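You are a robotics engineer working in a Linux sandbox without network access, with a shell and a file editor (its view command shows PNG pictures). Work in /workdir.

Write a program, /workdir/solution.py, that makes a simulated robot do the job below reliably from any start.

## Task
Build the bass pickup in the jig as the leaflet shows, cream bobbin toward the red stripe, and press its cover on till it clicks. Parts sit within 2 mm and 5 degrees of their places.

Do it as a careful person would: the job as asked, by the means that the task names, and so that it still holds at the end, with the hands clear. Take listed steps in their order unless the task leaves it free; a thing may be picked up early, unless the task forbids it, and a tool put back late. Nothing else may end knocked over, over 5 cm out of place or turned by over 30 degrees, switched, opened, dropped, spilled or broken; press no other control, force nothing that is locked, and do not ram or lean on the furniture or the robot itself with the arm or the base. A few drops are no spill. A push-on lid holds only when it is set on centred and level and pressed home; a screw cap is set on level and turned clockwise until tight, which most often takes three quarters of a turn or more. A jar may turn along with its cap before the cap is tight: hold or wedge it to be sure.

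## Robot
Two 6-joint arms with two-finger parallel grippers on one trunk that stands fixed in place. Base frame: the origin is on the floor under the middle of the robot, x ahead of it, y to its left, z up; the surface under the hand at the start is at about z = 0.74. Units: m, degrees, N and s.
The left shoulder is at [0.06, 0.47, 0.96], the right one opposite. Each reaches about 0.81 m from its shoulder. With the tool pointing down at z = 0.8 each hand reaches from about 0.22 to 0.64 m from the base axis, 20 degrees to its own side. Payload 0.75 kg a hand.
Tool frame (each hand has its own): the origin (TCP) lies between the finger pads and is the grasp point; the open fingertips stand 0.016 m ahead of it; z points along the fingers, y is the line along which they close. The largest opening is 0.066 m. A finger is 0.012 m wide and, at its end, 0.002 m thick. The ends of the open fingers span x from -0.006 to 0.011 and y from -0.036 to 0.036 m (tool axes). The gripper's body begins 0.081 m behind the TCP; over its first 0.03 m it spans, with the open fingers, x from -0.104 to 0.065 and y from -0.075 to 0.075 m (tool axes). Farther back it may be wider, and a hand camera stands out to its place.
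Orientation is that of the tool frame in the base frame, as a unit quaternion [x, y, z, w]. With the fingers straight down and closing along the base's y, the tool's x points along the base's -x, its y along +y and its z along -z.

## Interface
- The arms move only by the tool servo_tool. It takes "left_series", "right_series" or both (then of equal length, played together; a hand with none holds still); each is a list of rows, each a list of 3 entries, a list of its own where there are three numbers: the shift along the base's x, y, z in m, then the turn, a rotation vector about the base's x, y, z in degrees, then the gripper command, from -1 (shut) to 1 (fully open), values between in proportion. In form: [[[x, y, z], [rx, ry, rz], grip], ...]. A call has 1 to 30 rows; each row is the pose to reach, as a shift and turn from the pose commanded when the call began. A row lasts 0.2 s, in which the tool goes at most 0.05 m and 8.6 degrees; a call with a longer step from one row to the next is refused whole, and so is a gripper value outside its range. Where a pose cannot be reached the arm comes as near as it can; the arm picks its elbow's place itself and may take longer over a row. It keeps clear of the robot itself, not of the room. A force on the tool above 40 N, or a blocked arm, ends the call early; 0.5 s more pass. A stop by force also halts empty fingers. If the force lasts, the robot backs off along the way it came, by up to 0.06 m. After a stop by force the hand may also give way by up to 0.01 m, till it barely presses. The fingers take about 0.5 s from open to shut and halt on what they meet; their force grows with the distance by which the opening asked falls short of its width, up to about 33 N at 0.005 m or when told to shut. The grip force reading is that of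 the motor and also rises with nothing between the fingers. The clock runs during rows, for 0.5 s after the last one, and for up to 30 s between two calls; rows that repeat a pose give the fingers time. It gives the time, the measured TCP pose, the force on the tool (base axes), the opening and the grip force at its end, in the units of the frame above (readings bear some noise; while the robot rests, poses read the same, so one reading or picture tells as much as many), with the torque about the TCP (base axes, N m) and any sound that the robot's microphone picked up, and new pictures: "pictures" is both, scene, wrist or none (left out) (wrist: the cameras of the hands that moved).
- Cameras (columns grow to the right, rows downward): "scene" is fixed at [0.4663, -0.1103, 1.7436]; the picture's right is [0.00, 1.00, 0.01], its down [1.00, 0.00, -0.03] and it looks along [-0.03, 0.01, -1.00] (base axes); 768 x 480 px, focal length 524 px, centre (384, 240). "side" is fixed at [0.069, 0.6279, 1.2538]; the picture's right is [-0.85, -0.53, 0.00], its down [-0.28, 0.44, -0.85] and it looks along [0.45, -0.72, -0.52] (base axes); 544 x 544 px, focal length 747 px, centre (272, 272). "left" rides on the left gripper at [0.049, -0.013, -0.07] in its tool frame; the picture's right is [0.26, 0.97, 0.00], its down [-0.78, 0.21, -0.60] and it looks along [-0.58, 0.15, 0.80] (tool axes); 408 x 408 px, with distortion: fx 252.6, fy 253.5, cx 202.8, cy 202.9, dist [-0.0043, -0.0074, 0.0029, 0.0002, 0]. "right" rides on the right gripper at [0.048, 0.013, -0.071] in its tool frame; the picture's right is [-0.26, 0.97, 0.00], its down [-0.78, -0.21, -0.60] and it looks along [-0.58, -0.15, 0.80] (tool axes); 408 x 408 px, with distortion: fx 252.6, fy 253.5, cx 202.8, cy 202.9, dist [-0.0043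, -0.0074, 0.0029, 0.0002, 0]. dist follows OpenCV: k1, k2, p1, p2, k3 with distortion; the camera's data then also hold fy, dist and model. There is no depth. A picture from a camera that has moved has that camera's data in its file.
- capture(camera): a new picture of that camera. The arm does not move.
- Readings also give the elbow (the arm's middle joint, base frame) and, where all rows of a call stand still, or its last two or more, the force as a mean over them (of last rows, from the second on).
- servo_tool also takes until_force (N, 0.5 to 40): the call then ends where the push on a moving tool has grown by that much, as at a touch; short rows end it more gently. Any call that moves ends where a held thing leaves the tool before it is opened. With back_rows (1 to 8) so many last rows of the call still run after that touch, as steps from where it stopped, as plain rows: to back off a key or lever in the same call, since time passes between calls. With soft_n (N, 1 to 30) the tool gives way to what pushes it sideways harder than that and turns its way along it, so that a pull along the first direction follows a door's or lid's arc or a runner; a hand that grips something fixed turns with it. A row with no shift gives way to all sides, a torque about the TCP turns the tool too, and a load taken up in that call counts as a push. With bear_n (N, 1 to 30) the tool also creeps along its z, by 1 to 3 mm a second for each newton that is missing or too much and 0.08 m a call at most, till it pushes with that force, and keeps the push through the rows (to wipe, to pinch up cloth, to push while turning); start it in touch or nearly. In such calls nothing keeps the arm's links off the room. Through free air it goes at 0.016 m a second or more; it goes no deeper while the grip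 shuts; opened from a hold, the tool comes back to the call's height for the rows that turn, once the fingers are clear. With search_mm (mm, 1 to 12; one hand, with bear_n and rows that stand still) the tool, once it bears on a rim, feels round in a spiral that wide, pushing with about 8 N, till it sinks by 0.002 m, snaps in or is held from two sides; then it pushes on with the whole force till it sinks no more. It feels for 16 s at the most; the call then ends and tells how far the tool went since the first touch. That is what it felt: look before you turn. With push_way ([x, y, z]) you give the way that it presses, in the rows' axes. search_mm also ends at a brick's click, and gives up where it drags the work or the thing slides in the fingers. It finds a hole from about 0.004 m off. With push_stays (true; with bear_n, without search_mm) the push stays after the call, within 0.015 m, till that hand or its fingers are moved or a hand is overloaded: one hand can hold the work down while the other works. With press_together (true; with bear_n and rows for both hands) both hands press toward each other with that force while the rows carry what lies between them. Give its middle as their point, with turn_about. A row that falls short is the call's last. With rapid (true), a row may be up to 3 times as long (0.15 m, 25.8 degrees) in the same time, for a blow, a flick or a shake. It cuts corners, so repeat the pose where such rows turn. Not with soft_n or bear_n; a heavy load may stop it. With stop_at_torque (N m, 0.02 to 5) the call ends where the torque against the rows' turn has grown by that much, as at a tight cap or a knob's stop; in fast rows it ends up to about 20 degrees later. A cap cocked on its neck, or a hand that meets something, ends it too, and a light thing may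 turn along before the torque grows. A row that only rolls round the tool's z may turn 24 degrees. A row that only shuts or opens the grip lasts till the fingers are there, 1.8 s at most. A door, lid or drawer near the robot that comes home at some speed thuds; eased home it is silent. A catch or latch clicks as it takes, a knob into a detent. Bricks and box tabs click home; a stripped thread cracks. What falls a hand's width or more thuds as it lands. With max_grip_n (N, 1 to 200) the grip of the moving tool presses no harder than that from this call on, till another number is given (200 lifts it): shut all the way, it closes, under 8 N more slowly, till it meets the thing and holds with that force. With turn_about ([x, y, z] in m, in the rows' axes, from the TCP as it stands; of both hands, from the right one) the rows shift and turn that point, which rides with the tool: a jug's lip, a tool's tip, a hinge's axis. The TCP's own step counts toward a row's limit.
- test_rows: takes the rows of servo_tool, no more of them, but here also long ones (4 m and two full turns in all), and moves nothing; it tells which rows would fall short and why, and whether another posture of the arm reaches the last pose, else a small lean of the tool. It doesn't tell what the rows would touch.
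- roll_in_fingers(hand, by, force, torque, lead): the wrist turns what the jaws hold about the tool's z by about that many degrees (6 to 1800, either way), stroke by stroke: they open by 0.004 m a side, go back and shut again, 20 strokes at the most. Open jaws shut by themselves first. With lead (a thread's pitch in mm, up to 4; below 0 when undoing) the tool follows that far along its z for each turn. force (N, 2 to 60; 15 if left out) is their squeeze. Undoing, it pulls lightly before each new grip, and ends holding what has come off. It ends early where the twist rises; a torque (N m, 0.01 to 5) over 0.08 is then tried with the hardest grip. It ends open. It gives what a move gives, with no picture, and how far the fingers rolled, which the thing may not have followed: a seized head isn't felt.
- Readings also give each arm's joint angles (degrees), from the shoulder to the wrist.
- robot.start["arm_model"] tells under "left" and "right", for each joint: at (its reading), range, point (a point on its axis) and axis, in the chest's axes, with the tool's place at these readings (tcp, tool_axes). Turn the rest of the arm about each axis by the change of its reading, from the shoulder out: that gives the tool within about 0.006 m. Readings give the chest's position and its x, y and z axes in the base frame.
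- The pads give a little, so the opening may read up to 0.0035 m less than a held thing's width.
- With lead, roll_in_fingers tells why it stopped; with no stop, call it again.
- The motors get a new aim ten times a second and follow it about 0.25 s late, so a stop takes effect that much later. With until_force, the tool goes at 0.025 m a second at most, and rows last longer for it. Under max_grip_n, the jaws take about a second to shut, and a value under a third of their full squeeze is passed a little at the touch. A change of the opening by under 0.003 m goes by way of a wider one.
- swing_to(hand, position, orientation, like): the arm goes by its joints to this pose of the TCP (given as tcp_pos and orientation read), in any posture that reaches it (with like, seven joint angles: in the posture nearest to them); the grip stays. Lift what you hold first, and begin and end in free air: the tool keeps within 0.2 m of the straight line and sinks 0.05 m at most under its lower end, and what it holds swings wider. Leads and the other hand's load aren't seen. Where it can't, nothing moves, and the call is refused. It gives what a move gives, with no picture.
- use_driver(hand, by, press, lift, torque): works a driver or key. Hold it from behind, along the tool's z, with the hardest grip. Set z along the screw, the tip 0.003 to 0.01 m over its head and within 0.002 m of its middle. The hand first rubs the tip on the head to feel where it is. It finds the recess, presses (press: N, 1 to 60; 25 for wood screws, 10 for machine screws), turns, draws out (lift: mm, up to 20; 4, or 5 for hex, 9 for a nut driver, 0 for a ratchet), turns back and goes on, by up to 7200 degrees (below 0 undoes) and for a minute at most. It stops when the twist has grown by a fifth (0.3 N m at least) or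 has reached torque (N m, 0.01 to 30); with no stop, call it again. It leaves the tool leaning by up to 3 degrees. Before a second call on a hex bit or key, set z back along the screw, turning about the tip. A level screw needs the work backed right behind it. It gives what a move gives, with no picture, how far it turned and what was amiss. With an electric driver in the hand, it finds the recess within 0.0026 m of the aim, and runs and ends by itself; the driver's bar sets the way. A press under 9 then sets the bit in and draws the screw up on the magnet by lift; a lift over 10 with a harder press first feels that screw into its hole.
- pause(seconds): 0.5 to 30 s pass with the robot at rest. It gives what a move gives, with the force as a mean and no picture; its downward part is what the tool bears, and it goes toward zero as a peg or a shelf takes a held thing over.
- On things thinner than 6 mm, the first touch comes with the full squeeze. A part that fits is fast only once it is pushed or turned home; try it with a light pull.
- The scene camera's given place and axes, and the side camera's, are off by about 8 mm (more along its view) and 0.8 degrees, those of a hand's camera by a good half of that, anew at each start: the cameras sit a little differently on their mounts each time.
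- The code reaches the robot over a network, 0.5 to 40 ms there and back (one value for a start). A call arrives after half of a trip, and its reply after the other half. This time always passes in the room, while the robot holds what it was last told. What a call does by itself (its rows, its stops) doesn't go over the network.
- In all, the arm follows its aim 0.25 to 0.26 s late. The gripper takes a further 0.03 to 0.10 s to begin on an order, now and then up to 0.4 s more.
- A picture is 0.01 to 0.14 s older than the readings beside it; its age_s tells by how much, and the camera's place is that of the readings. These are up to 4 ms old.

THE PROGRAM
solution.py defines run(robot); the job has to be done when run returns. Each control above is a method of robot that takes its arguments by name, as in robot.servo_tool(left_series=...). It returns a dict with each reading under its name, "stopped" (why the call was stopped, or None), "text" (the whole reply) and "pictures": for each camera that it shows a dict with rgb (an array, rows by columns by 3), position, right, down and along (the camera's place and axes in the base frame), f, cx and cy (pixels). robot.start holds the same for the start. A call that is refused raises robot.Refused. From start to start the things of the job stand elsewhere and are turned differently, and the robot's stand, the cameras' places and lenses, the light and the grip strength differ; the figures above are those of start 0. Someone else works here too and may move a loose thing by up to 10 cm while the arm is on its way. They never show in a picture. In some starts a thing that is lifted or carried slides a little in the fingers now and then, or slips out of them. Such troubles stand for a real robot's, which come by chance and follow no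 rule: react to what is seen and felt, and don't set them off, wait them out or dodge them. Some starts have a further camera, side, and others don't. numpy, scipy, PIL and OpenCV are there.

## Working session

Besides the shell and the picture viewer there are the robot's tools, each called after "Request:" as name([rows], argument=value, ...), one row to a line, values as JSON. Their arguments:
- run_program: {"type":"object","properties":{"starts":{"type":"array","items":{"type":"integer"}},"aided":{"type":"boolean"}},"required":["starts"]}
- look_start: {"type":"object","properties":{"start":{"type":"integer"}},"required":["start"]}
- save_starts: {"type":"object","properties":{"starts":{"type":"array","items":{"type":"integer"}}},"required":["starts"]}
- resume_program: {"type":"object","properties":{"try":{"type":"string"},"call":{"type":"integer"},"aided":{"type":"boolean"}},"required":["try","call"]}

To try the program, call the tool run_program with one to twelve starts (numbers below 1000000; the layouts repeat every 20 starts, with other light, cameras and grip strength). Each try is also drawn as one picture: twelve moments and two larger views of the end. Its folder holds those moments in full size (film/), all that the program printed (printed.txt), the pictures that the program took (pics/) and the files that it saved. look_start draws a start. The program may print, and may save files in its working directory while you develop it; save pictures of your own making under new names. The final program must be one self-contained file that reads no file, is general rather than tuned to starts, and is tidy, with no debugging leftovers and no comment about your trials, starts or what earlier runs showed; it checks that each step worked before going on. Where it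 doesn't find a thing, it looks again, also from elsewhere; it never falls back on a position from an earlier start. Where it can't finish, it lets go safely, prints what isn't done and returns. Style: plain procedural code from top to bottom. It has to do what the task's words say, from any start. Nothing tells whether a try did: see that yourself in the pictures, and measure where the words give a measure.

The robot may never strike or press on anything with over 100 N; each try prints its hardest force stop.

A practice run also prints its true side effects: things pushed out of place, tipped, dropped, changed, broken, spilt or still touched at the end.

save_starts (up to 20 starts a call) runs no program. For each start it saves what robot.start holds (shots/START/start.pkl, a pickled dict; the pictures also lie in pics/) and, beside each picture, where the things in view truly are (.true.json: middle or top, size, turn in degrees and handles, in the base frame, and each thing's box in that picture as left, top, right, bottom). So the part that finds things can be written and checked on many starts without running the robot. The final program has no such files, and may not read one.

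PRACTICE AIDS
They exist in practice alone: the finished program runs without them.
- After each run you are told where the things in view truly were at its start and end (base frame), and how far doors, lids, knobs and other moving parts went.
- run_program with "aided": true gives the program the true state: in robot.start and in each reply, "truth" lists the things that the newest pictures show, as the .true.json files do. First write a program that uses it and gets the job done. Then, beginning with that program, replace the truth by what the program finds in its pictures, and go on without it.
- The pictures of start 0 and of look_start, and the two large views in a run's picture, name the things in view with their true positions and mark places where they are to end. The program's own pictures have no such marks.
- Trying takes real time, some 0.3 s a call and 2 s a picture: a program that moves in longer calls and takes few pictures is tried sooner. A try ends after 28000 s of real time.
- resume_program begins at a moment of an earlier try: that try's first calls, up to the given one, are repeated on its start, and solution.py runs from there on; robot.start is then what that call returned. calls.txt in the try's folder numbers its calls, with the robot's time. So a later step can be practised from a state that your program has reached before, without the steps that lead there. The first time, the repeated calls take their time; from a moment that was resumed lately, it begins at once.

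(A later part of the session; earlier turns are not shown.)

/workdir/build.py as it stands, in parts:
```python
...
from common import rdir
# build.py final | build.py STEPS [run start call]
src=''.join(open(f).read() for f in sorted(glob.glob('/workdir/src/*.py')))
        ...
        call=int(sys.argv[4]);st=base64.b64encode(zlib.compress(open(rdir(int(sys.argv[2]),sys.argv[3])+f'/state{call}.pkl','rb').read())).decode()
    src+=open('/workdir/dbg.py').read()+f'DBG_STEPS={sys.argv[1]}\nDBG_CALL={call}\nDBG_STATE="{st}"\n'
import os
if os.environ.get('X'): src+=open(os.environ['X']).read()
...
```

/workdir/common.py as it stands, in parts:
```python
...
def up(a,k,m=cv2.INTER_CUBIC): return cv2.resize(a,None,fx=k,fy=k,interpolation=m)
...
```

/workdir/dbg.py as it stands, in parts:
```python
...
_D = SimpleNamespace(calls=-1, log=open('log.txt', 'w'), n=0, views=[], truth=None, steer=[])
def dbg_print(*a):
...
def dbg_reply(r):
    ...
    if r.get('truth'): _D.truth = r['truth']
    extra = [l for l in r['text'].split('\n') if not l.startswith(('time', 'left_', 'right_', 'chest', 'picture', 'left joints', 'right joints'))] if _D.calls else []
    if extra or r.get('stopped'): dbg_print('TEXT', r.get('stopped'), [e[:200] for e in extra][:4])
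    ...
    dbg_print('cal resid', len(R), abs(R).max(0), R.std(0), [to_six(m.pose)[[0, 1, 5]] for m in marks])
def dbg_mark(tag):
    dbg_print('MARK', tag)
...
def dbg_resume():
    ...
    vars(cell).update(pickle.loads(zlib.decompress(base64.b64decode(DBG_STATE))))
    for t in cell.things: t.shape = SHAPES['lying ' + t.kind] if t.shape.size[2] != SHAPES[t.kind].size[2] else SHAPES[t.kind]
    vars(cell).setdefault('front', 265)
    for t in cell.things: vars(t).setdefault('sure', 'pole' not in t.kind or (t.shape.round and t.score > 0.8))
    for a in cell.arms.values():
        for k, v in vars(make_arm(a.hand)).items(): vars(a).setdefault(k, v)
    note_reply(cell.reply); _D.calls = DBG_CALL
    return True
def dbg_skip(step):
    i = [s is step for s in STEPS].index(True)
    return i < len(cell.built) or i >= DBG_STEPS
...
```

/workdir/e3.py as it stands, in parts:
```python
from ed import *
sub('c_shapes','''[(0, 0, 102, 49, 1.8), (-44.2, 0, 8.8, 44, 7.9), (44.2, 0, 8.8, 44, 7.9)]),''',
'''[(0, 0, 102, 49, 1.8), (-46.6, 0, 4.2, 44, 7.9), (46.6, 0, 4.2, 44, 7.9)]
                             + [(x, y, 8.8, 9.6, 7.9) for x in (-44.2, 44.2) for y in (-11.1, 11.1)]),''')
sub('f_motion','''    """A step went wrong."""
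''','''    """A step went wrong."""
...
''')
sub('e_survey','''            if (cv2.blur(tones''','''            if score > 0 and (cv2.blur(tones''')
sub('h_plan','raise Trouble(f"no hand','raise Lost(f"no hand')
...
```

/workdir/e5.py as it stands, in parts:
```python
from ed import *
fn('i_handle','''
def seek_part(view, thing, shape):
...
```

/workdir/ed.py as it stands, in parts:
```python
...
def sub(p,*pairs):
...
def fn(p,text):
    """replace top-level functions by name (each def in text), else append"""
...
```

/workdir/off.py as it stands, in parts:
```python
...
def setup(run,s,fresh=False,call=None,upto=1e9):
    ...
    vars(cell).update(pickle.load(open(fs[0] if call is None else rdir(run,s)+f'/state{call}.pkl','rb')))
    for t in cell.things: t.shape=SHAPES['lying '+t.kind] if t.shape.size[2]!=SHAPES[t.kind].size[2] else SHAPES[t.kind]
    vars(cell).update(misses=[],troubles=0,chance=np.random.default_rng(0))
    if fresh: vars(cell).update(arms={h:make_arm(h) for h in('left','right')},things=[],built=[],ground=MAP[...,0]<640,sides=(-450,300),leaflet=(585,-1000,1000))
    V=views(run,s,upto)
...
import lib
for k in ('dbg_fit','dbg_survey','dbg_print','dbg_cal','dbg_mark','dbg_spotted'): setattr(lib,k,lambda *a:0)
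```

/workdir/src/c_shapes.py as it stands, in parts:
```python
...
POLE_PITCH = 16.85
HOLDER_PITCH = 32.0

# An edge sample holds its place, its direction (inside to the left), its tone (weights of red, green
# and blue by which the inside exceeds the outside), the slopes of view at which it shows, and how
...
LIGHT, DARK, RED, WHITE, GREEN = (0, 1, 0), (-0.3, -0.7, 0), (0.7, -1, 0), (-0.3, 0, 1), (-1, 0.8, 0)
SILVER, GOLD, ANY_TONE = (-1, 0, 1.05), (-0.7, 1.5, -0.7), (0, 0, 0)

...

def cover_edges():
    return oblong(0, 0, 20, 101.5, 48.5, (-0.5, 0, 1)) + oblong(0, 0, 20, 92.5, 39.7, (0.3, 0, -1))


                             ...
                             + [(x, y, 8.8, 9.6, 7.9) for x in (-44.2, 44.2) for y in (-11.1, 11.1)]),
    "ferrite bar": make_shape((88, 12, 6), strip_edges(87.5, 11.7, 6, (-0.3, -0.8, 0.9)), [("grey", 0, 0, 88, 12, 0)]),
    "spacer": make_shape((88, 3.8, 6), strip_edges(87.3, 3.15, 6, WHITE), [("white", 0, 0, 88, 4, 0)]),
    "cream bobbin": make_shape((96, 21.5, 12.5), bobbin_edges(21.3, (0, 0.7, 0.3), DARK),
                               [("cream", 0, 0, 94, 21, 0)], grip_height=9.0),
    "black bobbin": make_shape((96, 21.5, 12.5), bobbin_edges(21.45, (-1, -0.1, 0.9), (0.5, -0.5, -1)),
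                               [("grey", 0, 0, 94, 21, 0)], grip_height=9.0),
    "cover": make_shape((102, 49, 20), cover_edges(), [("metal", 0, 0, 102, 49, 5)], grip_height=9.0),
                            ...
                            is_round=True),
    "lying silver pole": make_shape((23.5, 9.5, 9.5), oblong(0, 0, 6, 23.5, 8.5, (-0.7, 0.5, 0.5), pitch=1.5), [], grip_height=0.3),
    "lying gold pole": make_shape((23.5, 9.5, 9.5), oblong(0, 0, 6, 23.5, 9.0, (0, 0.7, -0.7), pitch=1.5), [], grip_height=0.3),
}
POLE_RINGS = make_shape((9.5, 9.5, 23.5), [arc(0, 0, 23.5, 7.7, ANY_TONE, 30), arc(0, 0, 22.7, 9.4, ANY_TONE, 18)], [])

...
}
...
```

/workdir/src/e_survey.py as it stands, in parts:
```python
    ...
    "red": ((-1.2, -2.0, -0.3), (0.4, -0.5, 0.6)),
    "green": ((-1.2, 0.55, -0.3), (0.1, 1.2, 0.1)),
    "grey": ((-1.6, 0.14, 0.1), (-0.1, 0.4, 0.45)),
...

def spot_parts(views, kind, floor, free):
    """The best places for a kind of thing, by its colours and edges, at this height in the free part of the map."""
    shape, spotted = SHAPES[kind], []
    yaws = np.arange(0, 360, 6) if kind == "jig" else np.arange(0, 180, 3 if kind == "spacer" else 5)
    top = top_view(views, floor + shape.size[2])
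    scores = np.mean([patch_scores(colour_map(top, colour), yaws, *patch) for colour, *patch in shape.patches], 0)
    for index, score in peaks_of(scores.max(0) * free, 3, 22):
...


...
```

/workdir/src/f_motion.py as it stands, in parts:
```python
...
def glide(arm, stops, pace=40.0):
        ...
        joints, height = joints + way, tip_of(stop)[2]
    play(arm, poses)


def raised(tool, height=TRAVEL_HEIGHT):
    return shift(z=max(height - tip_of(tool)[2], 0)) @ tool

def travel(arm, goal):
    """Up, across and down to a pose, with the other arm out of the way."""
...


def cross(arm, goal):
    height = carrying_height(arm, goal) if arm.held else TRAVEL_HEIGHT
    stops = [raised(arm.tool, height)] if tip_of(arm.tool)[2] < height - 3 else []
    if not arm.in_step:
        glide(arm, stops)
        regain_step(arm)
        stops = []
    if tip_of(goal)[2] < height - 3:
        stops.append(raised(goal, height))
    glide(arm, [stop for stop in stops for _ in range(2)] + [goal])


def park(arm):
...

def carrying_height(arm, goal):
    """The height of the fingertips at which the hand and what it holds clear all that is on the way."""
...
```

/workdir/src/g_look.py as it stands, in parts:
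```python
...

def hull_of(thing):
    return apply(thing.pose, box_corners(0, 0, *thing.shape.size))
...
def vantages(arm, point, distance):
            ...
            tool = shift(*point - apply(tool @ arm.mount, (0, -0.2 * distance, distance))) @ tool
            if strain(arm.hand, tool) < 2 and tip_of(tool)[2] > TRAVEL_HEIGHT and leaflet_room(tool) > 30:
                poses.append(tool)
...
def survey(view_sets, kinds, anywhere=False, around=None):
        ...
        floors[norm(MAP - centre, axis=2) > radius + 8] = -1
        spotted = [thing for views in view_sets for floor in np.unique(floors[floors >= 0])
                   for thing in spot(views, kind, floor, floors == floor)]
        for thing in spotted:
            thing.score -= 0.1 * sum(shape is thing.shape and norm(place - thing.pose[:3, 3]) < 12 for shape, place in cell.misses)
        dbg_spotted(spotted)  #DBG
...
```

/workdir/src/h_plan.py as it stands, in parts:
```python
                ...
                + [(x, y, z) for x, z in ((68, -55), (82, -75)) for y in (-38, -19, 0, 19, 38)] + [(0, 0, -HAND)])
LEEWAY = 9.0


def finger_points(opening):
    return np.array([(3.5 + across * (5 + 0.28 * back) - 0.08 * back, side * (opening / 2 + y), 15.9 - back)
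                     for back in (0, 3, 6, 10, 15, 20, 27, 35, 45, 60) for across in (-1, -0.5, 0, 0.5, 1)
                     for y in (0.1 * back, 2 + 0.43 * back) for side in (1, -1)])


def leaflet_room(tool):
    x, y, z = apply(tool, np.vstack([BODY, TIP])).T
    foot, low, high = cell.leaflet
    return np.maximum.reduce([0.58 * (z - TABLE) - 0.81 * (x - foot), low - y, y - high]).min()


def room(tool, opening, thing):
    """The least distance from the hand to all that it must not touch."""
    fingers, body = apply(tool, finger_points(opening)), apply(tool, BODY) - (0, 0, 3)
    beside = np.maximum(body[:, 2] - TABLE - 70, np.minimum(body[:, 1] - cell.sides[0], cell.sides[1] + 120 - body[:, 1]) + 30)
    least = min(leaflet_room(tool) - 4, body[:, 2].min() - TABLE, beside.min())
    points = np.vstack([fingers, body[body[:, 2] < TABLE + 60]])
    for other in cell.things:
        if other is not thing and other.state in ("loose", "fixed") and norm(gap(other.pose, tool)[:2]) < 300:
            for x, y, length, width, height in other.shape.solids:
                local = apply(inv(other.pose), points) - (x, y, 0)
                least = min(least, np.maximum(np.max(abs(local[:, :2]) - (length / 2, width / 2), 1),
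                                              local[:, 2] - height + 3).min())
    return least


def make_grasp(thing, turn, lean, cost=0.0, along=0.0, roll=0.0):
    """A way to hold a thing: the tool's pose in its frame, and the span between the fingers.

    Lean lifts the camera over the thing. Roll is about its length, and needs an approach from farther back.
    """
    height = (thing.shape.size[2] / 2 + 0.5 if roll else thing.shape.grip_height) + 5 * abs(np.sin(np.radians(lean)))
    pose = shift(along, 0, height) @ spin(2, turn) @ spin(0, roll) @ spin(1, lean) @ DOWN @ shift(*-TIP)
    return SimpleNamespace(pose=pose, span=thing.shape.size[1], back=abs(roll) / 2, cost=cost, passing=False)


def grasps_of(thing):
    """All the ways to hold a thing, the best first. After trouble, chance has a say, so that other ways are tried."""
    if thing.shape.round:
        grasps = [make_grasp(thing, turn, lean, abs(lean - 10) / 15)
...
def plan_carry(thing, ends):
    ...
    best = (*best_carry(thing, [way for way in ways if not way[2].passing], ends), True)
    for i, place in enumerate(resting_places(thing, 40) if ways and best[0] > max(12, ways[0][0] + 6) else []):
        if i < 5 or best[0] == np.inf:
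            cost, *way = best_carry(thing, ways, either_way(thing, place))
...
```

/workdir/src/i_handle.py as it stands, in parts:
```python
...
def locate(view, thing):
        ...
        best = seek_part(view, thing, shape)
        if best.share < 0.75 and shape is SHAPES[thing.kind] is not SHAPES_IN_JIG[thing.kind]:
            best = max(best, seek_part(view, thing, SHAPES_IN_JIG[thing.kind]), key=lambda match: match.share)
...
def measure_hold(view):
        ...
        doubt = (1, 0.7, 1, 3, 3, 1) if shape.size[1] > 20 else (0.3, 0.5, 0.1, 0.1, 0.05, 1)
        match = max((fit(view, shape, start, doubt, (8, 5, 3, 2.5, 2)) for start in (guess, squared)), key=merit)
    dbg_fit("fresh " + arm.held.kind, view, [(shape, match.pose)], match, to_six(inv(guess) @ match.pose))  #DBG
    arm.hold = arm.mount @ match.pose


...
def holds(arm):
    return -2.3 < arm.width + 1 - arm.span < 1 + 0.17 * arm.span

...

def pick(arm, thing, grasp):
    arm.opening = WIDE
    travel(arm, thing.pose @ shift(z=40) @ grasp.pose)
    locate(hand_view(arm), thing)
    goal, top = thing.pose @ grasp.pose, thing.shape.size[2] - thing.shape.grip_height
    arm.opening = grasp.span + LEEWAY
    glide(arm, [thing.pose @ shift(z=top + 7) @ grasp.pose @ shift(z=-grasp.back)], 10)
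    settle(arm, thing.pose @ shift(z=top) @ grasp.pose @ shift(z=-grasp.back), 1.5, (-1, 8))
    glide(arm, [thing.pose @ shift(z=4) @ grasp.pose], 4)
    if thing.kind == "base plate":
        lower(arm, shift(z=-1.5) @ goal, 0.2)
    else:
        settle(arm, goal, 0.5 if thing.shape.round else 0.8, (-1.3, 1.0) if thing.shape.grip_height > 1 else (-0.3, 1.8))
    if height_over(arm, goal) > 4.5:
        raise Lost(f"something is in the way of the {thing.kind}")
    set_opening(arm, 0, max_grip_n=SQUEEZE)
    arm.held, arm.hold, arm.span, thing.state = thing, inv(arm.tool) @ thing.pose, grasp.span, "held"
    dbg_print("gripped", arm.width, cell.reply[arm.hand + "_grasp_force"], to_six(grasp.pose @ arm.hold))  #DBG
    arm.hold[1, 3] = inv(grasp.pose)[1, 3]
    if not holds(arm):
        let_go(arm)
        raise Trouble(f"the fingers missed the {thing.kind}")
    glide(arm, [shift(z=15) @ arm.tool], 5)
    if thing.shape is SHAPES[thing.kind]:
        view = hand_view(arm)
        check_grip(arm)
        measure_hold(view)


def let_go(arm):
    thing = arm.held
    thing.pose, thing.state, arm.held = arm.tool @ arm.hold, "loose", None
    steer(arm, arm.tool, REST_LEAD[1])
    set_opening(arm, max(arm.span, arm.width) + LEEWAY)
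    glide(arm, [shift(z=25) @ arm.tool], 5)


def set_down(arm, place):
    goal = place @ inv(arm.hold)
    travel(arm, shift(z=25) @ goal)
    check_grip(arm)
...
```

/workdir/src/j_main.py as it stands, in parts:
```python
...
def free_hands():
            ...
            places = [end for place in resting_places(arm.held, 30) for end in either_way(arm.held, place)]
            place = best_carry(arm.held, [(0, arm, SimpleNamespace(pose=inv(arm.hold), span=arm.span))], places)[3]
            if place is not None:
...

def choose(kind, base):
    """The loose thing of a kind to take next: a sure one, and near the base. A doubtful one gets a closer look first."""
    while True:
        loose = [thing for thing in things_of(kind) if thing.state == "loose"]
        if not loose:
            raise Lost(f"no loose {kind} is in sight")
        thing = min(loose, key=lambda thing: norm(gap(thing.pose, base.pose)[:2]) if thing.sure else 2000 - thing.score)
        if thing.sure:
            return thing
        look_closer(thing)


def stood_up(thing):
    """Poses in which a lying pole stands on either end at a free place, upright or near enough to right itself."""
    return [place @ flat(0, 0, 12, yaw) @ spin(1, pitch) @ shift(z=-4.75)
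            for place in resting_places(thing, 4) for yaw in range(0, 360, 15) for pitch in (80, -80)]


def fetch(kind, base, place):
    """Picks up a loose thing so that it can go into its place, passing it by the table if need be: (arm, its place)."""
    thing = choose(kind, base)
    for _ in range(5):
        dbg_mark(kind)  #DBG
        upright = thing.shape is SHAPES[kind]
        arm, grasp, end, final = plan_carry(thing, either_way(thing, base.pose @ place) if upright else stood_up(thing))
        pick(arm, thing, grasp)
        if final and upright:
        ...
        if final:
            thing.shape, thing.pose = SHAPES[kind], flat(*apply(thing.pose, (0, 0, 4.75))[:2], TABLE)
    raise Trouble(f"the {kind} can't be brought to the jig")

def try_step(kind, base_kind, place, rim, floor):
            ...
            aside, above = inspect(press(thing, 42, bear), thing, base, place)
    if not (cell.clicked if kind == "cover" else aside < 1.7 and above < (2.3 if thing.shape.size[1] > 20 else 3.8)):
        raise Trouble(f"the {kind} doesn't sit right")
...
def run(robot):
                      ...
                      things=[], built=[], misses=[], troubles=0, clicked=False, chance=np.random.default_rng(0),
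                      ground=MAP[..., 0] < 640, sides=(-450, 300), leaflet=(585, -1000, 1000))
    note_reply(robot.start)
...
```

```bash
cd /workdir && cp -r src src_030 && cat > e6.py <<'E'
from ed import *
sub('c_shapes',
'''def cover_edges():''','''def coil_edges(flange_tone):
    """A bobbin that lies on its side."""
    return (oblong(0, 0, 21, 84, 8.5, COPPER)[1::2] + oblong(0, 0, 16, 92, 8.5, COPPER, pitch=1.5)[::2]
            + oblong(0, 0, 21.4, 86, 12.5, flange_tone)[1::2])


def cover_edges():''',
'SILVER, GOLD, ANY_TONE = (-1, 0, 1.05), (-0.7, 1.5, -0.7), (0, 0, 0)',
'''CREAM, BLACK, FERRITE, COPPER = (0, 0.7, 0.3), (-1, -0.1, 0.9), (-0.3, -0.8, 0.9), (1, -0.3, -0.7)
SILVER, GOLD, ANY_TONE = (-1, 0, 1.05), (-0.7, 1.5, -0.7), (0, 0, 0)''',
'strip_edges(87.5, 11.7, 6, (-0.3, -0.8, 0.9))','strip_edges(87.5, 11.7, 6, FERRITE)',
'bobbin_edges(21.3, (0, 0.7, 0.3), DARK)','bobbin_edges(21.3, CREAM, DARK)',
'bobbin_edges(21.45, (-1, -0.1, 0.9), (0.5','bobbin_edges(21.45, BLACK, (0.5',
'''    "lying silver pole": make_shape((23.5, 9.5, 9.5), oblong(0, 0, 6, 23.5, 8.5, (-0.7, 0.5, 0.5), pitch=1.5), [], grip_height=0.3),
    "lying gold pole": make_shape((23.5, 9.5, 9.5), oblong(0, 0, 6, 23.5, 9.0, (0, 0.7, -0.7), pitch=1.5), [], grip_height=0.3),
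}
''','''}

# The parts that can come to rest on their sides.
LYING = {
    "ferrite bar": make_shape((88, 6, 12), strip_edges(87.5, 5.7, 12, FERRITE), [("grey", 0, 0, 88, 7, 0)], grip_height=4.5),
    "spacer": make_shape((88, 6, 3.8), strip_edges(87.3, 5.35, 3.8, WHITE), [("white", 0, 0, 88, 6, 0)]),
    "cream bobbin": make_shape((96, 12.5, 21.5), coil_edges(CREAM), [("copper", 0, 0, 88, 8, 0)], grip_height=12.0),
    "black bobbin": make_shape((96, 12.5, 21.5), coil_edges(BLACK), [("copper", 0, 0, 88, 8, 0)], grip_height=12.0),
    "silver pole": make_shape((23.5, 9.5, 9.5), oblong(0, 0, 6, 23.5, 8.5, (-0.7, 0.5, 0.5), pitch=1.5), [], grip_height=0.3),
    "gold pole": make_shape((23.5, 9.5, 9.5), oblong(0, 0, 6, 23.5, 9.0, (0, 0.7, -0.7), pitch=1.5), [], grip_height=0.3),
}
''',
'''[("grey", 0, 0, 94, 21, 0)], grip_height=9.0)''','''[("grey", 0, 0, 94, 21, 0)], grip_height=5.0)''',
'HOLDER_PITCH = 32.0\n','HOLDER_PITCH = 32.0\nLEAFLET_WIDTH = 426.0\n')
sub('e_survey','''    "green": ((-1.2''','''    "copper": ((-1.0, -0.6, -0.9), (0.8, -0.04, -0.22)),
    "green": ((-1.2''',
'''def spot_parts(views, kind, floor, free):''','''def spot_parts(views, kind, shape, floor, free):''',
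'''    shape, spotted = SHAPES[kind], []
    yaws = np.arange(0, 360, 6) if kind == "jig" else np.arange(0, 180, 3 if kind == "spacer" else 5)
    top = top_view(views, floor + shape.size[2])
''','''    yaws = np.arange(0, 360, 6) if kind == "jig" else np.arange(0, 180, 3 if shape.size[1] < 10 else 5)
    top, spotted = top_view(views, floor + shape.size[2]), []
''')
fn('e_survey','''
def spot_poles(views, kind, shape, floor, free):
    """The best places for poles of a metal, by their gleam and edges, at this height in the free part of the map."""
    yaws, spotted = [0] if shape.round else np.arange(0, 180, 15), []
    tones, seen = top = top_view(views, floor + shape.size[2] - 1)
    bare = (np.maximum(colour_map(top, "table"), floor > 0) * free)[..., None]
    tones = tones - cv2.blur(tones * bare, (21, 21)) / (cv2.blur(bare, (21, 21))[..., None] + 0.01)
    gleam = tones[..., 0] + np.clip(tones[..., 1], -1, 0.2) + np.clip(-0.7 * tones[..., 2], 0, 0.4)
    shade = (np.clip(gleam / 0.3, 0, 1) * np.where(free, 1, 0.15) * seen).astype(np.float32)
    scores = patch_scores(shade, yaws, 0, 0, shape.size[0] - 3, 6, 0)
    for index, score in peaks_of(scores.max(0) * free, 18, 11):
        if score > 0 and (cv2.blur(tones, (5, 5))[index][2] < 0) == (kind == "gold pole"):
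            share, pose = confirm(views, shape, flat(*MAP[index], TABLE + floor, yaws[scores[:, index[0], index[1]].argmax()]))
            spotted.append(SimpleNamespace(kind=kind, shape=shape, pose=pose, state="loose", score=(score + share) / 2))
    return spotted


def spot_leaflet(top):
    """The pose of the middle of the standing leaflet's foot."""
    x, y = MAP[:, 0, 0], MAP[0, :, 1]
    paper = cv2.blur(colour_map(top, "paper"), (7, 1)) * (y > cell.sides[0]) * (y < cell.sides[1]) > 0.4
    behind_jig = x > things_of("jig")[0].pose[0, 3] + 55
    rows = [row for row in np.flatnonzero(behind_jig) if np.ptp(longest_run(paper[row])) > 140]
    if not rows:
        raise Trouble("the leaflet isn't in sight")
    band = paper[rows[0] - 3:rows[0] + 12]
    middle = y[np.convolve(band.sum(0), np.ones(int(LEAFLET_WIDTH / MAP_STEP)), "same").argmax()]
    feet, quarter = x[rows[0] - 3 + band.argmax(0)], LEAFLET_WIDTH / 4
    right, left = (np.median(feet[abs(y - middle - side * quarter) < quarter]) for side in (-1, 1))
    return flat((right + left) / 2 - 3, middle, TABLE, np.degrees((right - left) / (2 * quarter)))


def spot_surroundings(views):
    """Finds the table's front and sides, the leaflet, and where parts can lie."""
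    top = top_view(views, 0)
    x, y = MAP[..., 0], MAP[..., 1]
    table = colour_map(top, "table") > 0.7
    cell.sides = longest_run((table & (x > 330) & (x < 590)).sum(0) > 12)
    cell.front = x[np.argmax(table.sum(1) > 0.7 * table.sum(1).max()), 0]
    cell.leaflet = spot_leaflet(top)
    back, aside, _ = np.moveaxis(apply(inv(cell.leaflet), np.insert(MAP, 2, TABLE, 2)), 2, 0)
    under_leaflet = (back > -6) & (abs(aside) < LEAFLET_WIDTH / 2 + 3 + 0.3 * back)
    cell.ground = (x > cell.front) & (y > cell.sides[0] + 6) & (y < 500) & ~under_leaflet
''')
sub('g_look','''        spotted = [thing for views in view_sets for floor in np.unique(floors[floors >= 0])
                   for thing in spot(views, kind, floor, floors == floor)]
''','''        spotted = [thing for views in view_sets for floor in np.unique(floors[floors >= 0])
                   for shape in shapes_of(kind)[:1 + (anywhere or "pole" in kind)]
                   for thing in spot(views, kind, shape, floor, floors == floor)]
''','''def hull_of(thing):''','''def shapes_of(kind):
    return [shapes[kind] for shapes in (SHAPES, LYING) if kind in shapes]


def hull_of(thing):''','leaflet_room(tool) > 30','leaflet_room(tool, hand_points(arm)) > 25')
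fn('f_motion','''
def hand_points(arm):
    """Points on a hand and on what it holds, in the tool's frame."""
    load = apply(arm.hold, box_corners(0, 0, *arm.held.shape.size)) if arm.held else finger_points(WIDE)
    return np.vstack([BODY, TIP, load])


def route(arm, stops):
    """The poses that the tool passes on its way through these stops."""
    joints = [arm.joints] + [read_joints(arm, stop) for stop in stops]
    return [true_pose(arm, between) for ends in zip(joints, joints[1:]) for between in np.linspace(*ends, 20)]


def detour(arm, goal):
    """Stops nearer to the robot, if any are needed to keep the hand off the leaflet on its way to a goal."""
    ends, points = [raised(tool, TABLE + 50) for tool in (arm.tool, goal)], hand_points(arm)
    enough = min(20, *(leaflet_room(tool, points) for tool in (arm.tool, *ends))) - 2
    best, most = [], -np.inf
    for back in (0, 25, 50, 80, 110, 150):
        stops = [shift(-back) @ end for end in ends if back and cell.leaflet[0, 3] - end[0, 3] < 100]
        stops = [stop for stop in stops if strain(arm.hand, stop) < np.inf]
        if most < enough:
            clear = min(leaflet_room(tool, points) for tool in route(arm, [ends[0], *stops, ends[1]]))
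            best, most = (stops, clear) if clear > most else (best, most)
    dbg_detour(best, most, enough)  #DBG
    return best


def carrying_height(arm, stops):
    """The height of the fingertips at which the hand and what it holds clear all that is on the way."""
    points = np.array([apply(tool, hand_points(arm)) - (0, 0, tip_of(tool)[2]) for tool in route(arm, stops)])
    others = [thing for thing in cell.things if thing is not arm.held]
    return TABLE + 15 + (np.maximum(heights_at(points, others, 35), 20) - points[..., 2]).max()
''')
s=open('src/f_motion.py').read()
i=s.index('def carrying_height');blk=s[i:];s=s[:i]
j=blk.index('def hand_points');blk=blk[j:].rstrip()+'\n\n\n'+blk[:j].rstrip()+'\n\n\n'
s=s.replace('def travel(arm, goal):',blk+'def travel(arm, goal):');open('src/f_motion.py','w').write(s)
fn('f_motion','''
def cross(arm, goal):
    between = detour(arm, goal)
    height = carrying_height(arm, between + [goal]) if arm.held else TRAVEL_HEIGHT
    stops = [raised(arm.tool, height)] if tip_of(arm.tool)[2] < height - 3 else []
    if not arm.in_step:
        glide(arm, stops)
        regain_step(arm)
        stops = []
    stops += [raised(stop, height) for stop in between + [goal] * (tip_of(goal)[2] < height - 3).item()]
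    glide(arm, [stop for stop in stops for _ in range(2)] + [goal])
''')
sub('f_motion','''    stops += [raised(stop, height) for stop in between + [goal] * (tip_of(goal)[2] < height - 3).item()]
''','''    stops += [raised(stop, height) for stop in between]
    if tip_of(goal)[2] < height - 3:
        stops.append(raised(goal, height))
''','''    play(arm, poses)


def raised(''','''    dbg_glide(arm, stops)  #DBG
    play(arm, poses)


def drawn_back(tool, distance):
    """The pose moved as nearly upward as can be without sweeping the pads sideways."""
    way = (0, 0, 1) - tool[:3, 1] * tool[2, 1]
    return shift(*way / norm(way) * distance) @ tool


def raised(''')
fn('h_plan','''
def leaflet_room(tool, points):
    """The least distance of points on a tool from the leaflet, and from the wall that it leans on."""
    x, y, z = apply(inv(cell.leaflet) @ tool, points).T
    return np.minimum(np.maximum(0.58 * z - 0.81 * x, abs(y) - LEAFLET_WIDTH / 2 - 5), 185 - x).min()
''')
sub('h_plan','''    least = min(leaflet_room(tool) - 4, body[:, 2].min() - TABLE, beside.min())
    points = np.vstack([fingers, body[body[:, 2] < TABLE + 60]])
''','''    least = min(leaflet_room(np.eye(4), np.vstack([fingers, body])) - 2, body[:, 2].min() - TABLE, beside.min())
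    if fingers[:, 2].min() < TABLE - 2.5:
        return 0.0
    points = np.vstack([fingers, body[body[:, 2] < TABLE + 60]])
''')
sub('j_main','leaflet=(585, -1000, 1000)','leaflet=flat(650, 0, TABLE)')
sub('dbg.py',"SHAPES['lying ' + t.kind]","LYING[t.kind]","    vars(cell).setdefault('front', 265)\n","    vars(cell).setdefault('front', 265)\n    if isinstance(cell.leaflet, tuple): cell.leaflet = flat(cell.leaflet[0], cell.leaflet[2] - 214, TABLE)\n",
"    note_reply(cell.reply); _D.calls = DBG_CALL\n","    note_reply(cell.reply); _D.calls = DBG_CALL\n    if DBG_LATER:\n        for a in cell.arms.values(): lose_step(a); a.opening = min(a.width + 9, 66); a.parked = False\n",
"def dbg_mark(tag):",'''def dbg_glide(arm, stops):
    if stops:
        P = hand_points(arm); r = min(leaflet_room(t, P) for t in route(arm, stops)[::2])
        if r < 8: dbg_print('NEARLEAF', round(r, 1), tip_of(stops[-1]), arm.opening)
def dbg_detour(best, most, enough):
    if best or most < enough: dbg_print('detour', [tip_of(t).round() for t in best], round(most), round(enough))
def dbg_mark(tag):''',"'left joints', 'right joints'","'left joints', 'right joints', 'stops so far'")
sub('build.py','''DBG_CALL={call}\\n''','''DBG_CALL={sys.argv[5] if len(sys.argv)>5 else call}\\nDBG_LATER={len(sys.argv)>5}\\n''')
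sub('off.py',"SHAPES['lying '+t.kind]","LYING[t.kind]","leaflet=(585,-1000,1000))","leaflet=flat(650,0,TABLE))\n    if isinstance(cell.leaflet, tuple): cell.leaflet = flat(cell.leaflet[0], cell.leaflet[2] - 214, TABLE)","'dbg_spotted')","'dbg_spotted','dbg_detour','dbg_glide')")
E
python e6.py && sed -n '/^def drawn_back/,/^def park/p' src/f_motion.py | head -90; grep -l plan_carry t*.py | tail -3
```

```text
def drawn_back(tool, distance):
    """The pose moved as nearly upward as can be without sweeping the pads sideways."""
    way = (0, 0, 1) - tool[:3, 1] * tool[2, 1]
    return shift(*way / norm(way) * distance) @ tool


def raised(tool, height=TRAVEL_HEIGHT):
    return shift(z=max(height - tip_of(tool)[2], 0)) @ tool


def hand_points(arm):
    """Points on a hand and on what it holds, in the tool's frame."""
    load = apply(arm.hold, box_corners(0, 0, *arm.held.shape.size)) if arm.held else finger_points(WIDE)
    return np.vstack([BODY, TIP, load])


def route(arm, stops):
    """The poses that the tool passes on its way through these stops."""
    joints = [arm.joints] + [read_joints(arm, stop) for stop in stops]
    return [true_pose(arm, between) for ends in zip(joints, joints[1:]) for between in np.linspace(*ends, 20)]


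def detour(arm, goal):
    """Stops nearer to the robot, if any are needed to keep the hand off the leaflet on its way to a goal."""
    ends, points = [raised(tool, TABLE + 50) for tool in (arm.tool, goal)], hand_points(arm)
    enough = min(20, *(leaflet_room(tool, points) for tool in (arm.tool, *ends))) - 2
    best, most = [], -np.inf
    for back in (0, 25, 50, 80, 110, 150):
        stops = [shift(-back) @ end for end in ends if back and cell.leaflet[0, 3] - end[0, 3] < 100]
        stops = [stop for stop in stops if strain(arm.hand, stop) < np.inf]
        if most < enough:
            clear = min(leaflet_room(tool, points) for tool in route(arm, [ends[0], *stops, ends[1]]))
            best, most = (stops, clear) if clear > most else (best, most)
    dbg_detour(best, most, enough)  #DBG
    return best


def carrying_height(arm, stops):
    """The height of the fingertips at which the hand and what it holds clear all that is on the way."""
    points = np.array([apply(tool, hand_points(arm)) - (0, 0, tip_of(tool)[2]) for tool in route(arm, stops)])
    others = [thing for thing in cell.things if thing is not arm.held]
    return TABLE + 15 + (np.maximum(heights_at(points, others, 35), 20) - points[..., 2]).max()


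def travel(arm, goal):
    """Up, across and down to a pose, with the other arm out of the way."""
    for other in cell.arms.values():
        if other is not arm:
            park(other)
    arm.parked = False
    cross(arm, goal)


def cross(arm, goal):
    between = detour(arm, goal)
    height = carrying_height(arm, between + [goal]) if arm.held else TRAVEL_HEIGHT
    stops = [raised(arm.tool, height)] if tip_of(arm.tool)[2] < height - 3 else []
    if not arm.in_step:
        glide(arm, stops)
        regain_step(arm)
        stops = []
    stops += [raised(stop, height) for stop in between]
    if tip_of(goal)[2] < height - 3:
        stops.append(raised(goal, height))
    glide(arm, [stop for stop in stops for _ in range(2)] + [goal])


def park(arm):
t47.py
```

```bash
cd /workdir && cat t47.py | head -40; cat > e7.py <<'E'
from ed import *
fn('f_motion','''
def detour(arm, goal):
    """Stops that take the hand up and back round the leaflet, if the way to a goal would come near it."""
    def rooms(way):
        return np.array([leaflet_room(true_pose(arm, joints), hand_points(arm)) for joints in way])

    way = np.linspace(*(read_joints(arm, raised(tool, TABLE + 40)) for tool in (arm.tool, goal)), 30)
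    enough = min(20, *rooms(way[[0, -1]])) - 2
    tight = np.flatnonzero(rooms(way) < enough)
    if not len(tight):
        return []
    way = folded = way[tight[0] - 1:tight[-1] + 2]
    while rooms(folded).min() < enough and folded[:, 1].min() > 0:
        folded = folded + (0, -2, 2, 0, 0, 0)
    dbg_print("detour", tight[[0, -1]], rooms(way).min().round(), (folded - way)[0, 2])  #DBG
    return [true_pose(arm, joints) for joints in (way[0], folded[0], folded[-1], way[-1])]
''')
rm('dbg.py') if 0 else 0
s=open('dbg.py').read();i=s.index('def dbg_detour');j=s.index('def dbg_mark');open('dbg.py','w').write(s[:i]+s[j:])
fn('h_plan','''
def finger_points(opening):
    return np.vstack([(FINGER + (0, opening / 2, 0)) * (1, side, 1) for side in (1, -1)])


def make_grasp(thing, turn, lean, cost=0.0, along=0.0, roll=0.0):
    """A way to hold a thing: the tool's pose in its frame, the span between the fingers and how wide they open.

    Lean lifts the camera over the thing. Roll is about its length, and needs an approach from farther back.
    """
    _, width, top = thing.shape.size
    height = (top / 2 + 0.5 if roll else thing.shape.grip_height) + 5 * abs(np.sin(np.radians(lean)))
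    pose = spin(2, turn) @ shift(along, 0, height) @ spin(0, roll) @ spin(1, lean) @ DOWN @ shift(*-TIP)
    return SimpleNamespace(pose=pose, span=width, opening=width + LEEWAY, cost=cost, passing=False,
                           depth=top / 2 + 7 if roll else top - thing.shape.grip_height)


def varied(grasp, cost, **changes):
    return SimpleNamespace(**{**vars(grasp), "cost": grasp.cost + cost, **changes})


def grasps_of(thing):
    """All the ways to hold a thing. After trouble, chance has a say, and the fingers may go into tighter gaps."""
    if thing.shape.round:
        grasps = [make_grasp(thing, turn, lean, abs(lean - 10) / 15 + abs(along), along)
                  for turn in range(0, 360, 15) for lean in (-15, 0, 10, 20, 27, 33, 38) for along in (0, -2.8, 2.8)]
    elif is_lying(thing):
        grasps = [make_grasp(thing, turn, lean, abs(lean) / 30 + abs(along) / 8, along) for turn in (0, 180)
                  for lean in (-42, -20, 0, 15, 27, 38) for along in ((0,) if "pole" in thing.kind else (0, -20, 20))]
    else:
        best = {"base plate": 0, "spacer": 3, "ferrite bar": 3, "cover": 7}.get(thing.kind, 12)
        grasps = [make_grasp(thing, turn, lean, abs(lean - best) / (6 + best) + abs(along) / 8 + abs(roll) / 2, along, roll)
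                  for turn in (0, 180) for lean in (-20, -10, 0, 3, 7, 12, 18, 24, 29, 34) for along in (0, -10, 10, -20, 20)
                  for roll in ((0, -10, 10, -19, 19) if "bobbin" in thing.kind else (0,))]
    if thing.kind == "cover":
        grasps += [varied(grasp, 5, pose=shift(y=y) @ grasp.pose, span=4.4, opening=4.4 + LEEWAY, passing=True)
                   for grasp in grasps for y in (-22, 22)]
    if thing.shape is LYING["spacer"]:
        slanted = [make_grasp(thing, turn, 0, roll=roll) for turn in (0, 180) for roll in (-43, 43)]
        grasps += [varied(grasp, 0, pose=grasp.pose @ shift(z=3.5), span=5.5) for grasp in slanted]
    if cell.troubles:
        grasps += [varied(grasp, 6, opening=grasp.span + 3) for grasp in grasps]
    return [varied(grasp, cell.chance.uniform(0, 1.5 * max(cell.troubles - 1, 0))) for grasp in grasps]


def grasp_cost(arm, thing, pose, grasp):
    tool = pose @ grasp.pose
    cost = strain(arm.hand, tool)
    if cost < np.inf:
        clear = min(room(tool, grasp.opening, thing), leaflet_room(shift(z=LOOK_HEIGHT) @ tool, finger_points(WIDE)) - 4)
        cost = max(cost, strain(arm.hand, raised(tool))) + 6 / clear if clear > 1 else np.inf
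    return cost


def rack_places():
    """Places across the rack's rails, where a slanted finger can reach under a strip."""
    return [rack.pose @ flat(x, 0, RAIL_TOP, 90) for rack in things_of("rack") for x in range(-75, 76, 25)]
''')
sub('h_plan','LEEWAY = 9.0\n','''FINGER = np.array([(3.5 + across * (5 + 0.28 * back) - 0.08 * back, y, 15.9 - back) for across in (-1, -0.5, 0, 0.5, 1)
                   for back in (0, 3, 6, 10, 15, 20, 27, 35, 45, 60) for y in (0.1 * back, 2 + 0.43 * back)])
LEEWAY = 9.0
LOOK_HEIGHT = 40.0
''','''    for i, place in enumerate(resting_places(thing, 40) if ways and best[0] > max(12, ways[0][0] + 6) else []):
''','''    places = rack_places() if thing.shape is LYING["spacer"] else resting_places(thing, 40)
    for i, place in enumerate(places if ways and best[0] > max(12, ways[0][0] + 6) else []):
''')
sub('g_look','def hull_of(thing):','''def is_lying(thing):
    return thing.shape is not SHAPES[thing.kind]


def hull_of(thing):''')
fn('i_handle','''
def pick(arm, thing, grasp):
    arm.opening = WIDE
    travel(arm, shift(z=LOOK_HEIGHT) @ thing.pose @ grasp.pose)
    locate(hand_view(arm), thing)
    goal, arm.opening = thing.pose @ grasp.pose, grasp.opening
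    glide(arm, [drawn_back(goal, grasp.depth + 7)], 10)
    settle(arm, drawn_back(goal, grasp.depth), (grasp.opening - grasp.span) / 6, (-1, 8))
    glide(arm, [drawn_back(goal, 4)], 4)
    if thing.kind == "base plate":
        lower(arm, shift(z=-1.5) @ goal, 0.2)
    else:
        settle(arm, goal, 0.5 if thing.shape.round else 0.8, (-1.3, 1.0) if thing.shape.grip_height > 1 else (-0.3, 1.8))
    if height_over(arm, goal) > 4.5:
        cell.misses.append((thing.shape, thing.pose[:3, 3]))
        raise Lost(f"something is in the way of the {thing.kind}")
    set_opening(arm, 0, max_grip_n=SQUEEZE)
    arm.held, arm.hold, arm.span, thing.state = thing, inv(arm.tool) @ thing.pose, grasp.span, "held"
    dbg_print("gripped", arm.width, cell.reply[arm.hand + "_grasp_force"], to_six(grasp.pose @ arm.hold))  #DBG
    arm.hold[1, 3] = inv(grasp.pose)[1, 3]
    if not holds(arm):
        felt = min(shapes_of(thing.kind), key=lambda shape: abs(arm.width + 1 - shape.size[1]) - (shape is thing.shape))
        thing.shape = felt if arm.width > 1.5 else thing.shape
        let_go(arm)
        raise Trouble(f"the fingers didn't close on the {thing.kind} as they should")
    glide(arm, [shift(z=15) @ arm.tool], 5)
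    if not is_lying(thing):
        view = hand_view(arm)
        check_grip(arm)
        measure_hold(view)


def let_go(arm):
    thing = arm.held
    thing.pose, thing.state, arm.held = arm.tool @ arm.hold, "loose", None
    steer(arm, arm.tool, REST_LEAD[1])
    set_opening(arm, max(arm.span, arm.width) + LEEWAY)
    glide(arm, [drawn_back(arm.tool, 25)], 5)


def insert(arm, base, place, rim, floor):
    """Lowers the held thing into its place on a base, trying again if it catches.

    It meets the rim of its place that far up. The fingers can go down to the floor, a height over the base.
    A bobbin comes down a little outward till it's past the other's top.
    A pole tilts in the fingers when it catches, so it isn't rubbed in, and is given up sooner.
    """
    thing, is_bobbin = arm.held, "bobbin" in arm.held.kind
    over = shift(*base.pose[:2, 1] * 0.25 * place[1, 3] * is_bobbin, rim)
    travel(arm, shift(z=22) @ over @ base.pose @ place @ inv(arm.hold))
    goal = aim(arm, base, place)
    glide(arm, [shift(z=8 + 2 * is_bobbin) @ over @ goal], 6)
    for peck, along in enumerate((0, 0) if thing.shape.round else (0, 0, 1.5, -1.5)):
        settle(arm, over @ goal, 1.0, (1.2, 3.6) if is_bobbin else (2, 6))
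        goal = aim(arm, base, shift(along) @ place)
        spare = max(floor - apply(inv(base.pose) @ goal, finger_points(arm.width))[:, 2].min(), 0.5)
        settle(arm, shift(z=rim) @ goal, 0.35 if thing.shape.size[1] < 20 else 0.45, (1, 4), thing.shape.size[0] / 2, 25)
        left = lower(arm, shift(z=spare) @ goal, 0.3)
        if 1.2 < left < rim + 3 - spare and not thing.shape.round:
            dbg_print("wiggle", round(left, 1), tip_error(arm, goal))  #DBG
            wiggle(arm, base.pose)
            left = lower(arm, shift(z=spare) @ goal, 0.45)
        dbg_print("peck", round(rim, 1), round(spare, 1), round(left, 1), tip_error(arm, goal))  #DBG
        if (left < min(1.2 * (peck + 1), 3.6) and norm(tip_error(arm, goal)[:2]) < 2.8) or cell.clicked:
            return
        glide(arm, [shift(z=max(rim + 3 - spare - left, 4)) @ arm.tool], 4)
    raise Trouble(f"the {thing.kind} doesn't go into its place")
''')
sub('i_handle','''        match = max((fit(view, shape, start, doubt, (8, 5, 3, 2.5, 2)) for start in (guess, squared)), key=merit)
''','''        match = max((fit(view, shape, start, doubt, (8, 5, 3, 2.5, 2)) for start in (guess, squared)), key=merit)
        if match.share < 0.7:
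            match = max(match, fit(view, SHAPES_IN_JIG[arm.held.kind], guess, doubt), key=lambda match: match.share)
''','shape is SHAPES[thing.kind] is not SHAPES_IN_JIG[thing.kind]','not is_lying(thing) and shape is not SHAPES_IN_JIG[thing.kind]')
fn('j_main','''
def choose(kind, base):
    """The loose thing of a kind to take next: a sure one that a hand can get at, and near the base.

    A doubtful one gets a closer look first.
    """
    while True:
        loose = sorted((thing for thing in things_of(kind) if thing.state == "loose"),
                       key=lambda thing: norm(gap(thing.pose, base.pose)[:2]) if thing.sure else 2000 - thing.score)
        thing = next((thing for thing in loose if not thing.sure or pickups(thing, thing.pose)), None)
        if thing is None:
            raise Lost(f"no hand can get at the {kind}" if loose else f"no loose {kind} is in sight")
        if thing.sure:
            return thing
        look_closer(thing)


def stood_up(thing):
    """Poses at free places from which a lying thing, when let go, settles upright."""
    length, width, height = thing.shape.size
    if "pole" in thing.kind:
        return [place @ flat(0, 0, length / 2, yaw) @ spin(1, pitch) @ shift(z=-height / 2)
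                for place in resting_places(thing, 4) for yaw in range(0, 360, 15) for pitch in (80, -80)]
    tipped = shift(0, -height / 2, 2) @ spin(0, -np.degrees(np.arctan(width / height)) - 13) @ shift(y=-width / 2)
    return [end @ tipped for place in resting_places(thing, 40) for end in either_way(thing, place)]
''')
sub('j_main','upright = thing.shape is SHAPES[kind]','upright = not is_lying(thing)',
'''            thing.shape, thing.pose = SHAPES[kind], flat(*apply(thing.pose, (0, 0, 4.75))[:2], TABLE)
''','''            thing.shape, thing.pose = SHAPES[kind], levelled(thing.pose @ shift(z=0.75 * thing.shape.size[2]), TABLE)
''','SimpleNamespace(pose=inv(arm.hold), span=arm.span)','SimpleNamespace(pose=inv(arm.hold), opening=arm.span + LEEWAY)','else 3.8)','else 3.3)')
sub('i_handle','-2.3 < arm.width + 1 - arm.span','-1.9 < arm.width + 1 - arm.span')
E
python e7.py && python build.py 17
```

```text
from off import *
for s,c in ((11,687),(13,734)):
    V=setup(24,s,call=c)
    base=things_of('black bobbin')[0];st=STEPS[len(cell.built)]
    t=min([t for t in things_of('silver pole') if t.state=='loose'],key=lambda t:norm(gap(t.pose,base.pose)[:2]))
    arm,g,e,f=plan_carry(t,base.pose@st[2])
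    print(t.pose[:3,3],[read_joints(arm,shift(z=z)@t.pose@g) for z in(40,17,0)],arm.offsets)
```

```bash
cd /workdir && sed -i 's/shift(z=3.5), span=5.5/shift(z=3.5), span=5.2/' src/h_plan.py && cat > t60.py <<'E'
from off import *
import time,sys
out={}
for r,s in [(30,s) for s in (40,44,45,46,47,49,50,52,54,55,56,58)]+[(27,2),(27,8),(27,17),(24,1),(24,3),(24,11),(24,13)]:
    V=setup(r,s,upto=125)
    S=[posed(v) for v in uniq(V,'survey')][:24];old=cell.leaflet
    spot_surroundings(S);print(s,old[:2,3],to_six(cell.leaflet)[[0,1,5]],flush=True)
    for t in cell.things: t.sure=True
    out[s]=pickle.dumps({k:v for k,v in vars(cell).items()})
pickle.dump(out,open('layouts.pkl','wb'))
E
python t60.py
cat > t61.py <<'E'
from off import *
import time,sys,lib
L=pickle.load(open('layouts.pkl','rb'));log=[]
def fake_glide(arm,stops,pace=40):
    if not stops: return
    r=min(leaflet_room(t,hand_points(arm)) for t in route(arm,stops))
    if r<10: log.append(f'LEAF{r:.0f}')
    J=np.array([read_joints(arm,s) for s in stops])
    if (J<JOINT_LOW).any() or (J>JOINT_HIGH).any(): log.append('LIMIT')
    at(arm,stops[-1])
def at(arm,t): arm.joints=read_joints(arm,t);arm.tool=t
lib.glide=fake_glide;lib.dbg_print=lambda *a:log.append(f'det{a[2]:.0f}/{a[3]:.0f}' if a[0]=='detour' else f'{a[1][:2]}{a[2]}')
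for s in [s for s in L if len(sys.argv)<2 or str(s) in sys.argv[1:]]:
    vars(cell).update(pickle.loads(L[s]));log.clear();t0=time.time()
    for t in cell.things: t.shape=SHAPES[t.kind]
    for a in cell.arms.values(): a.in_step=True
    try:
        for kind,b,place,rim,floor in STEPS:
            base=things_of(b)[0];t=choose(kind,base);final=False
            while not final:
                arm,g,end,final=plan_carry(t,either_way(t,base.pose@place))
                travel(arm,shift(z=40)@t.pose@g.pose);at(arm,shift(z=15)@t.pose@g.pose);arm.held,arm.hold=t,inv(g.pose)
                travel(arm,shift(z=rim+22 if final else 25)@end@g.pose);arm.held=None;t.pose=end;at(arm,shift(z=25)@end@g.pose)
            t.state='built';t.pose=base.pose@place
    except Trouble as e: log.append(str(e))
    print(s,round(time.time()-t0),*log,flush=True)
E
python t61.py
```

```text
40 [657. -86.] [654.   -88.    -1.61]
44 [ 599. -112.] [ 599.   -114.      1.08]
45 [ 603. -138.] [ 603.   -138.      1.08]
46 [591. -98.] [590.   -98.    -0.54]
47 [ 639. -172.] [ 638.   -170.      1.61]
49 [595.  22.] [594.    20.     1.61]
50 [603. -48.] [600.   -48.     2.69]
52 [599. -36.] [597. -36.   0.]
54 [587. -44.] [582.   -44.    -1.61]
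55 [599. -14.] [597.   -18.    -1.08]
56 [ 647. -136.] [ 647. -136.    0.]
58 [577.  -2.] [576.    -6.     0.54]
2 [597. -32.] [596.   -34.     0.54]
8 [609. -90.] [607. -90.   0.]
17 [ 605. -212.] [ 605. -218.    0.]
1 [599. -40.] [599. -42.   0.]
3 [601. -86.] [599.   -86.     1.08]
11 [597. -46.] [594.   -46.    -1.61]
13 [601. -86.] [599.   -88.     1.08]
40 48 ba4.7 fe2.9 sp3.7 sp2.3 bl11.6 bl1.2 cr6.3 cr0.7 si0.8 si6.1 si0.6 si5.9 si0.6 si6.5 si1.2 si3.5 go1.0 go1.3 go0.5 go5.5 go2.7 co1.0
44 25 ba2.5 fe1.8 sp1.8 sp1.8 bl6.2 bl0.7 cr0.6 si1.7 si0.7 si0.5 si0.4 si0.7 go0.6 go1.0 go1.2 go3.1 go2.7 co14.0 co0.6
45 25 ba2.4 fe1.8 sp1.8 sp1.8 bl3.8 cr1.5 si0.8 si0.6 si0.5 si6.5 si0.5 si0.9 go0.5 go1.8 go1.2 go3.3 go2.7 det8/4 det9/4 co0.7
46 16 ba2.4 fe1.8 sp1.8 sp1.8 bl7.2 cr4.1 si3.9 si0.6 si0.6 si0.5 si0.5 go0.9 go2.7 det17/2 go2.2 go1.9 go1.9 co0.9 det-12/8
47 32 ba2.6 fe1.8 sp2.2 sp1.8 bl0.6 cr17.2 cr0.7 si0.7 si2.6 si1.0 si0.5 si2.4 go0.7 go0.6 go2.2 go6.0 go0.6 go6.1 go0.7 co1.1
49 24 ba9.7 ba2.8 fe5.5 sp7.6 sp4.9 bl6.3 cr0.4 si0.9 si0.8 si0.5 si0.6 si0.7 go0.5 go0.5 go0.8 go0.6 go1.8 det-15/10 det-13/8 co5.3 det7/4
50 18 ba9.0 fe2.7 sp3.3 sp2.1 bl6.6 cr1.6 det15/2 det-3/6 si1.0 si0.7 si1.7 si1.5 si1.4 go0.6 go1.7 go1.6 go1.4 go1.2 co0.9
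52 17 ba3.9 fe2.8 sp3.4 sp2.2 bl0.7 cr1.4 det-1/6 si2.4 si2.0 si1.7 si1.5 si1.3 go1.9 go0.7 go1.2 go1.5 go1.3 co1.2 det15/2
54 18 ba3.5 fe2.3 sp2.8 sp1.8 bl2.3 det16/2 cr1.8 det-7/8 det-4/8 si0.8 si1.9 si0.5 si1.4 si1.2 go2.3 go0.7 go0.5 go1.3 go2.1 det-20/12 det-17/12 co0.7 det-17/8
55 18 ba5.0 fe3.8 sp4.4 sp3.5 bl11.3 cr0.7 det15/2 det2/4 si0.9 si1.4 si1.2 si0.6 si0.8 go0.6 go1.3 go0.5 go0.7 go0.6 co1.9
56 37 ba2.4 fe1.8 sp2.1 sp1.8 bl0.6 cr6.5 cr0.4 si0.7 si0.8 si0.6 si6.2 si0.6 si2.3 go1.6 go0.5 go0.6 go6.4 go0.5 go5.8 co0.9
58 27 ba4.2 fe2.8 sp3.5 sp2.3 bl5.9 det11/4 cr0.5 si9.7 si0.7 si2.5 si1.4 si1.3 go0.5 go1.8 go1.5 go1.3 go1.3 co1.0
2 27 ba6.2 fe2.4 sp3.0 sp1.9 bl2.1 cr0.5 si0.7 si2.0 si0.5 si1.3 si1.2 go2.2 go1.8 go1.4 go1.2 go1.4 co0.8 det-8/6
8 26 ba5.8 fe1.8 sp1.9 sp1.8 bl11.1 cr2.0 si0.7 si1.7 si0.5 si2.4 si2.3 go0.7 go0.6 go2.5 go0.5 go1.8 co0.7
17 26 ba2.2 fe1.8 sp1.8 sp1.8 bl3.6 cr1.6 si4.2 si0.6 si0.5 si0.6 si3.5 go0.8 go0.5 go0.7 go2.7 go2.7 co11.0 co0.6
1 26 ba3.9 fe2.4 sp3.0 sp1.9 bl2.7 cr1.6 si0.8 si0.9 si0.5 si1.7 si1.2 go0.7 go2.3 go0.5 go0.5 go0.7 co0.8
3 23 ba2.5 fe1.8 sp1.8 sp1.8 bl8.6 det10/4 cr4.8 si0.7 si2.9 si0.5 si2.3 si1.9 go3.4 det3/4 go0.5 go0.5 go1.9 go1.7 co0.7
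11 23 ba5.9 fe2.7 sp3.3 sp2.1 bl0.7 cr2.4 si2.7 si0.5 si1.9 si1.9 si1.5 go4.2 go1.4 go1.7 go1.3 go1.2 co1.3
13 19 ba2.2 fe1.8 sp1.8 sp1.8 bl8.6 cr3.8 si0.9 si0.6 si2.6 si0.7 si2.0 go1.7 go2.3 go1.8 go1.0 go1.7 det14/2 co0.7
```

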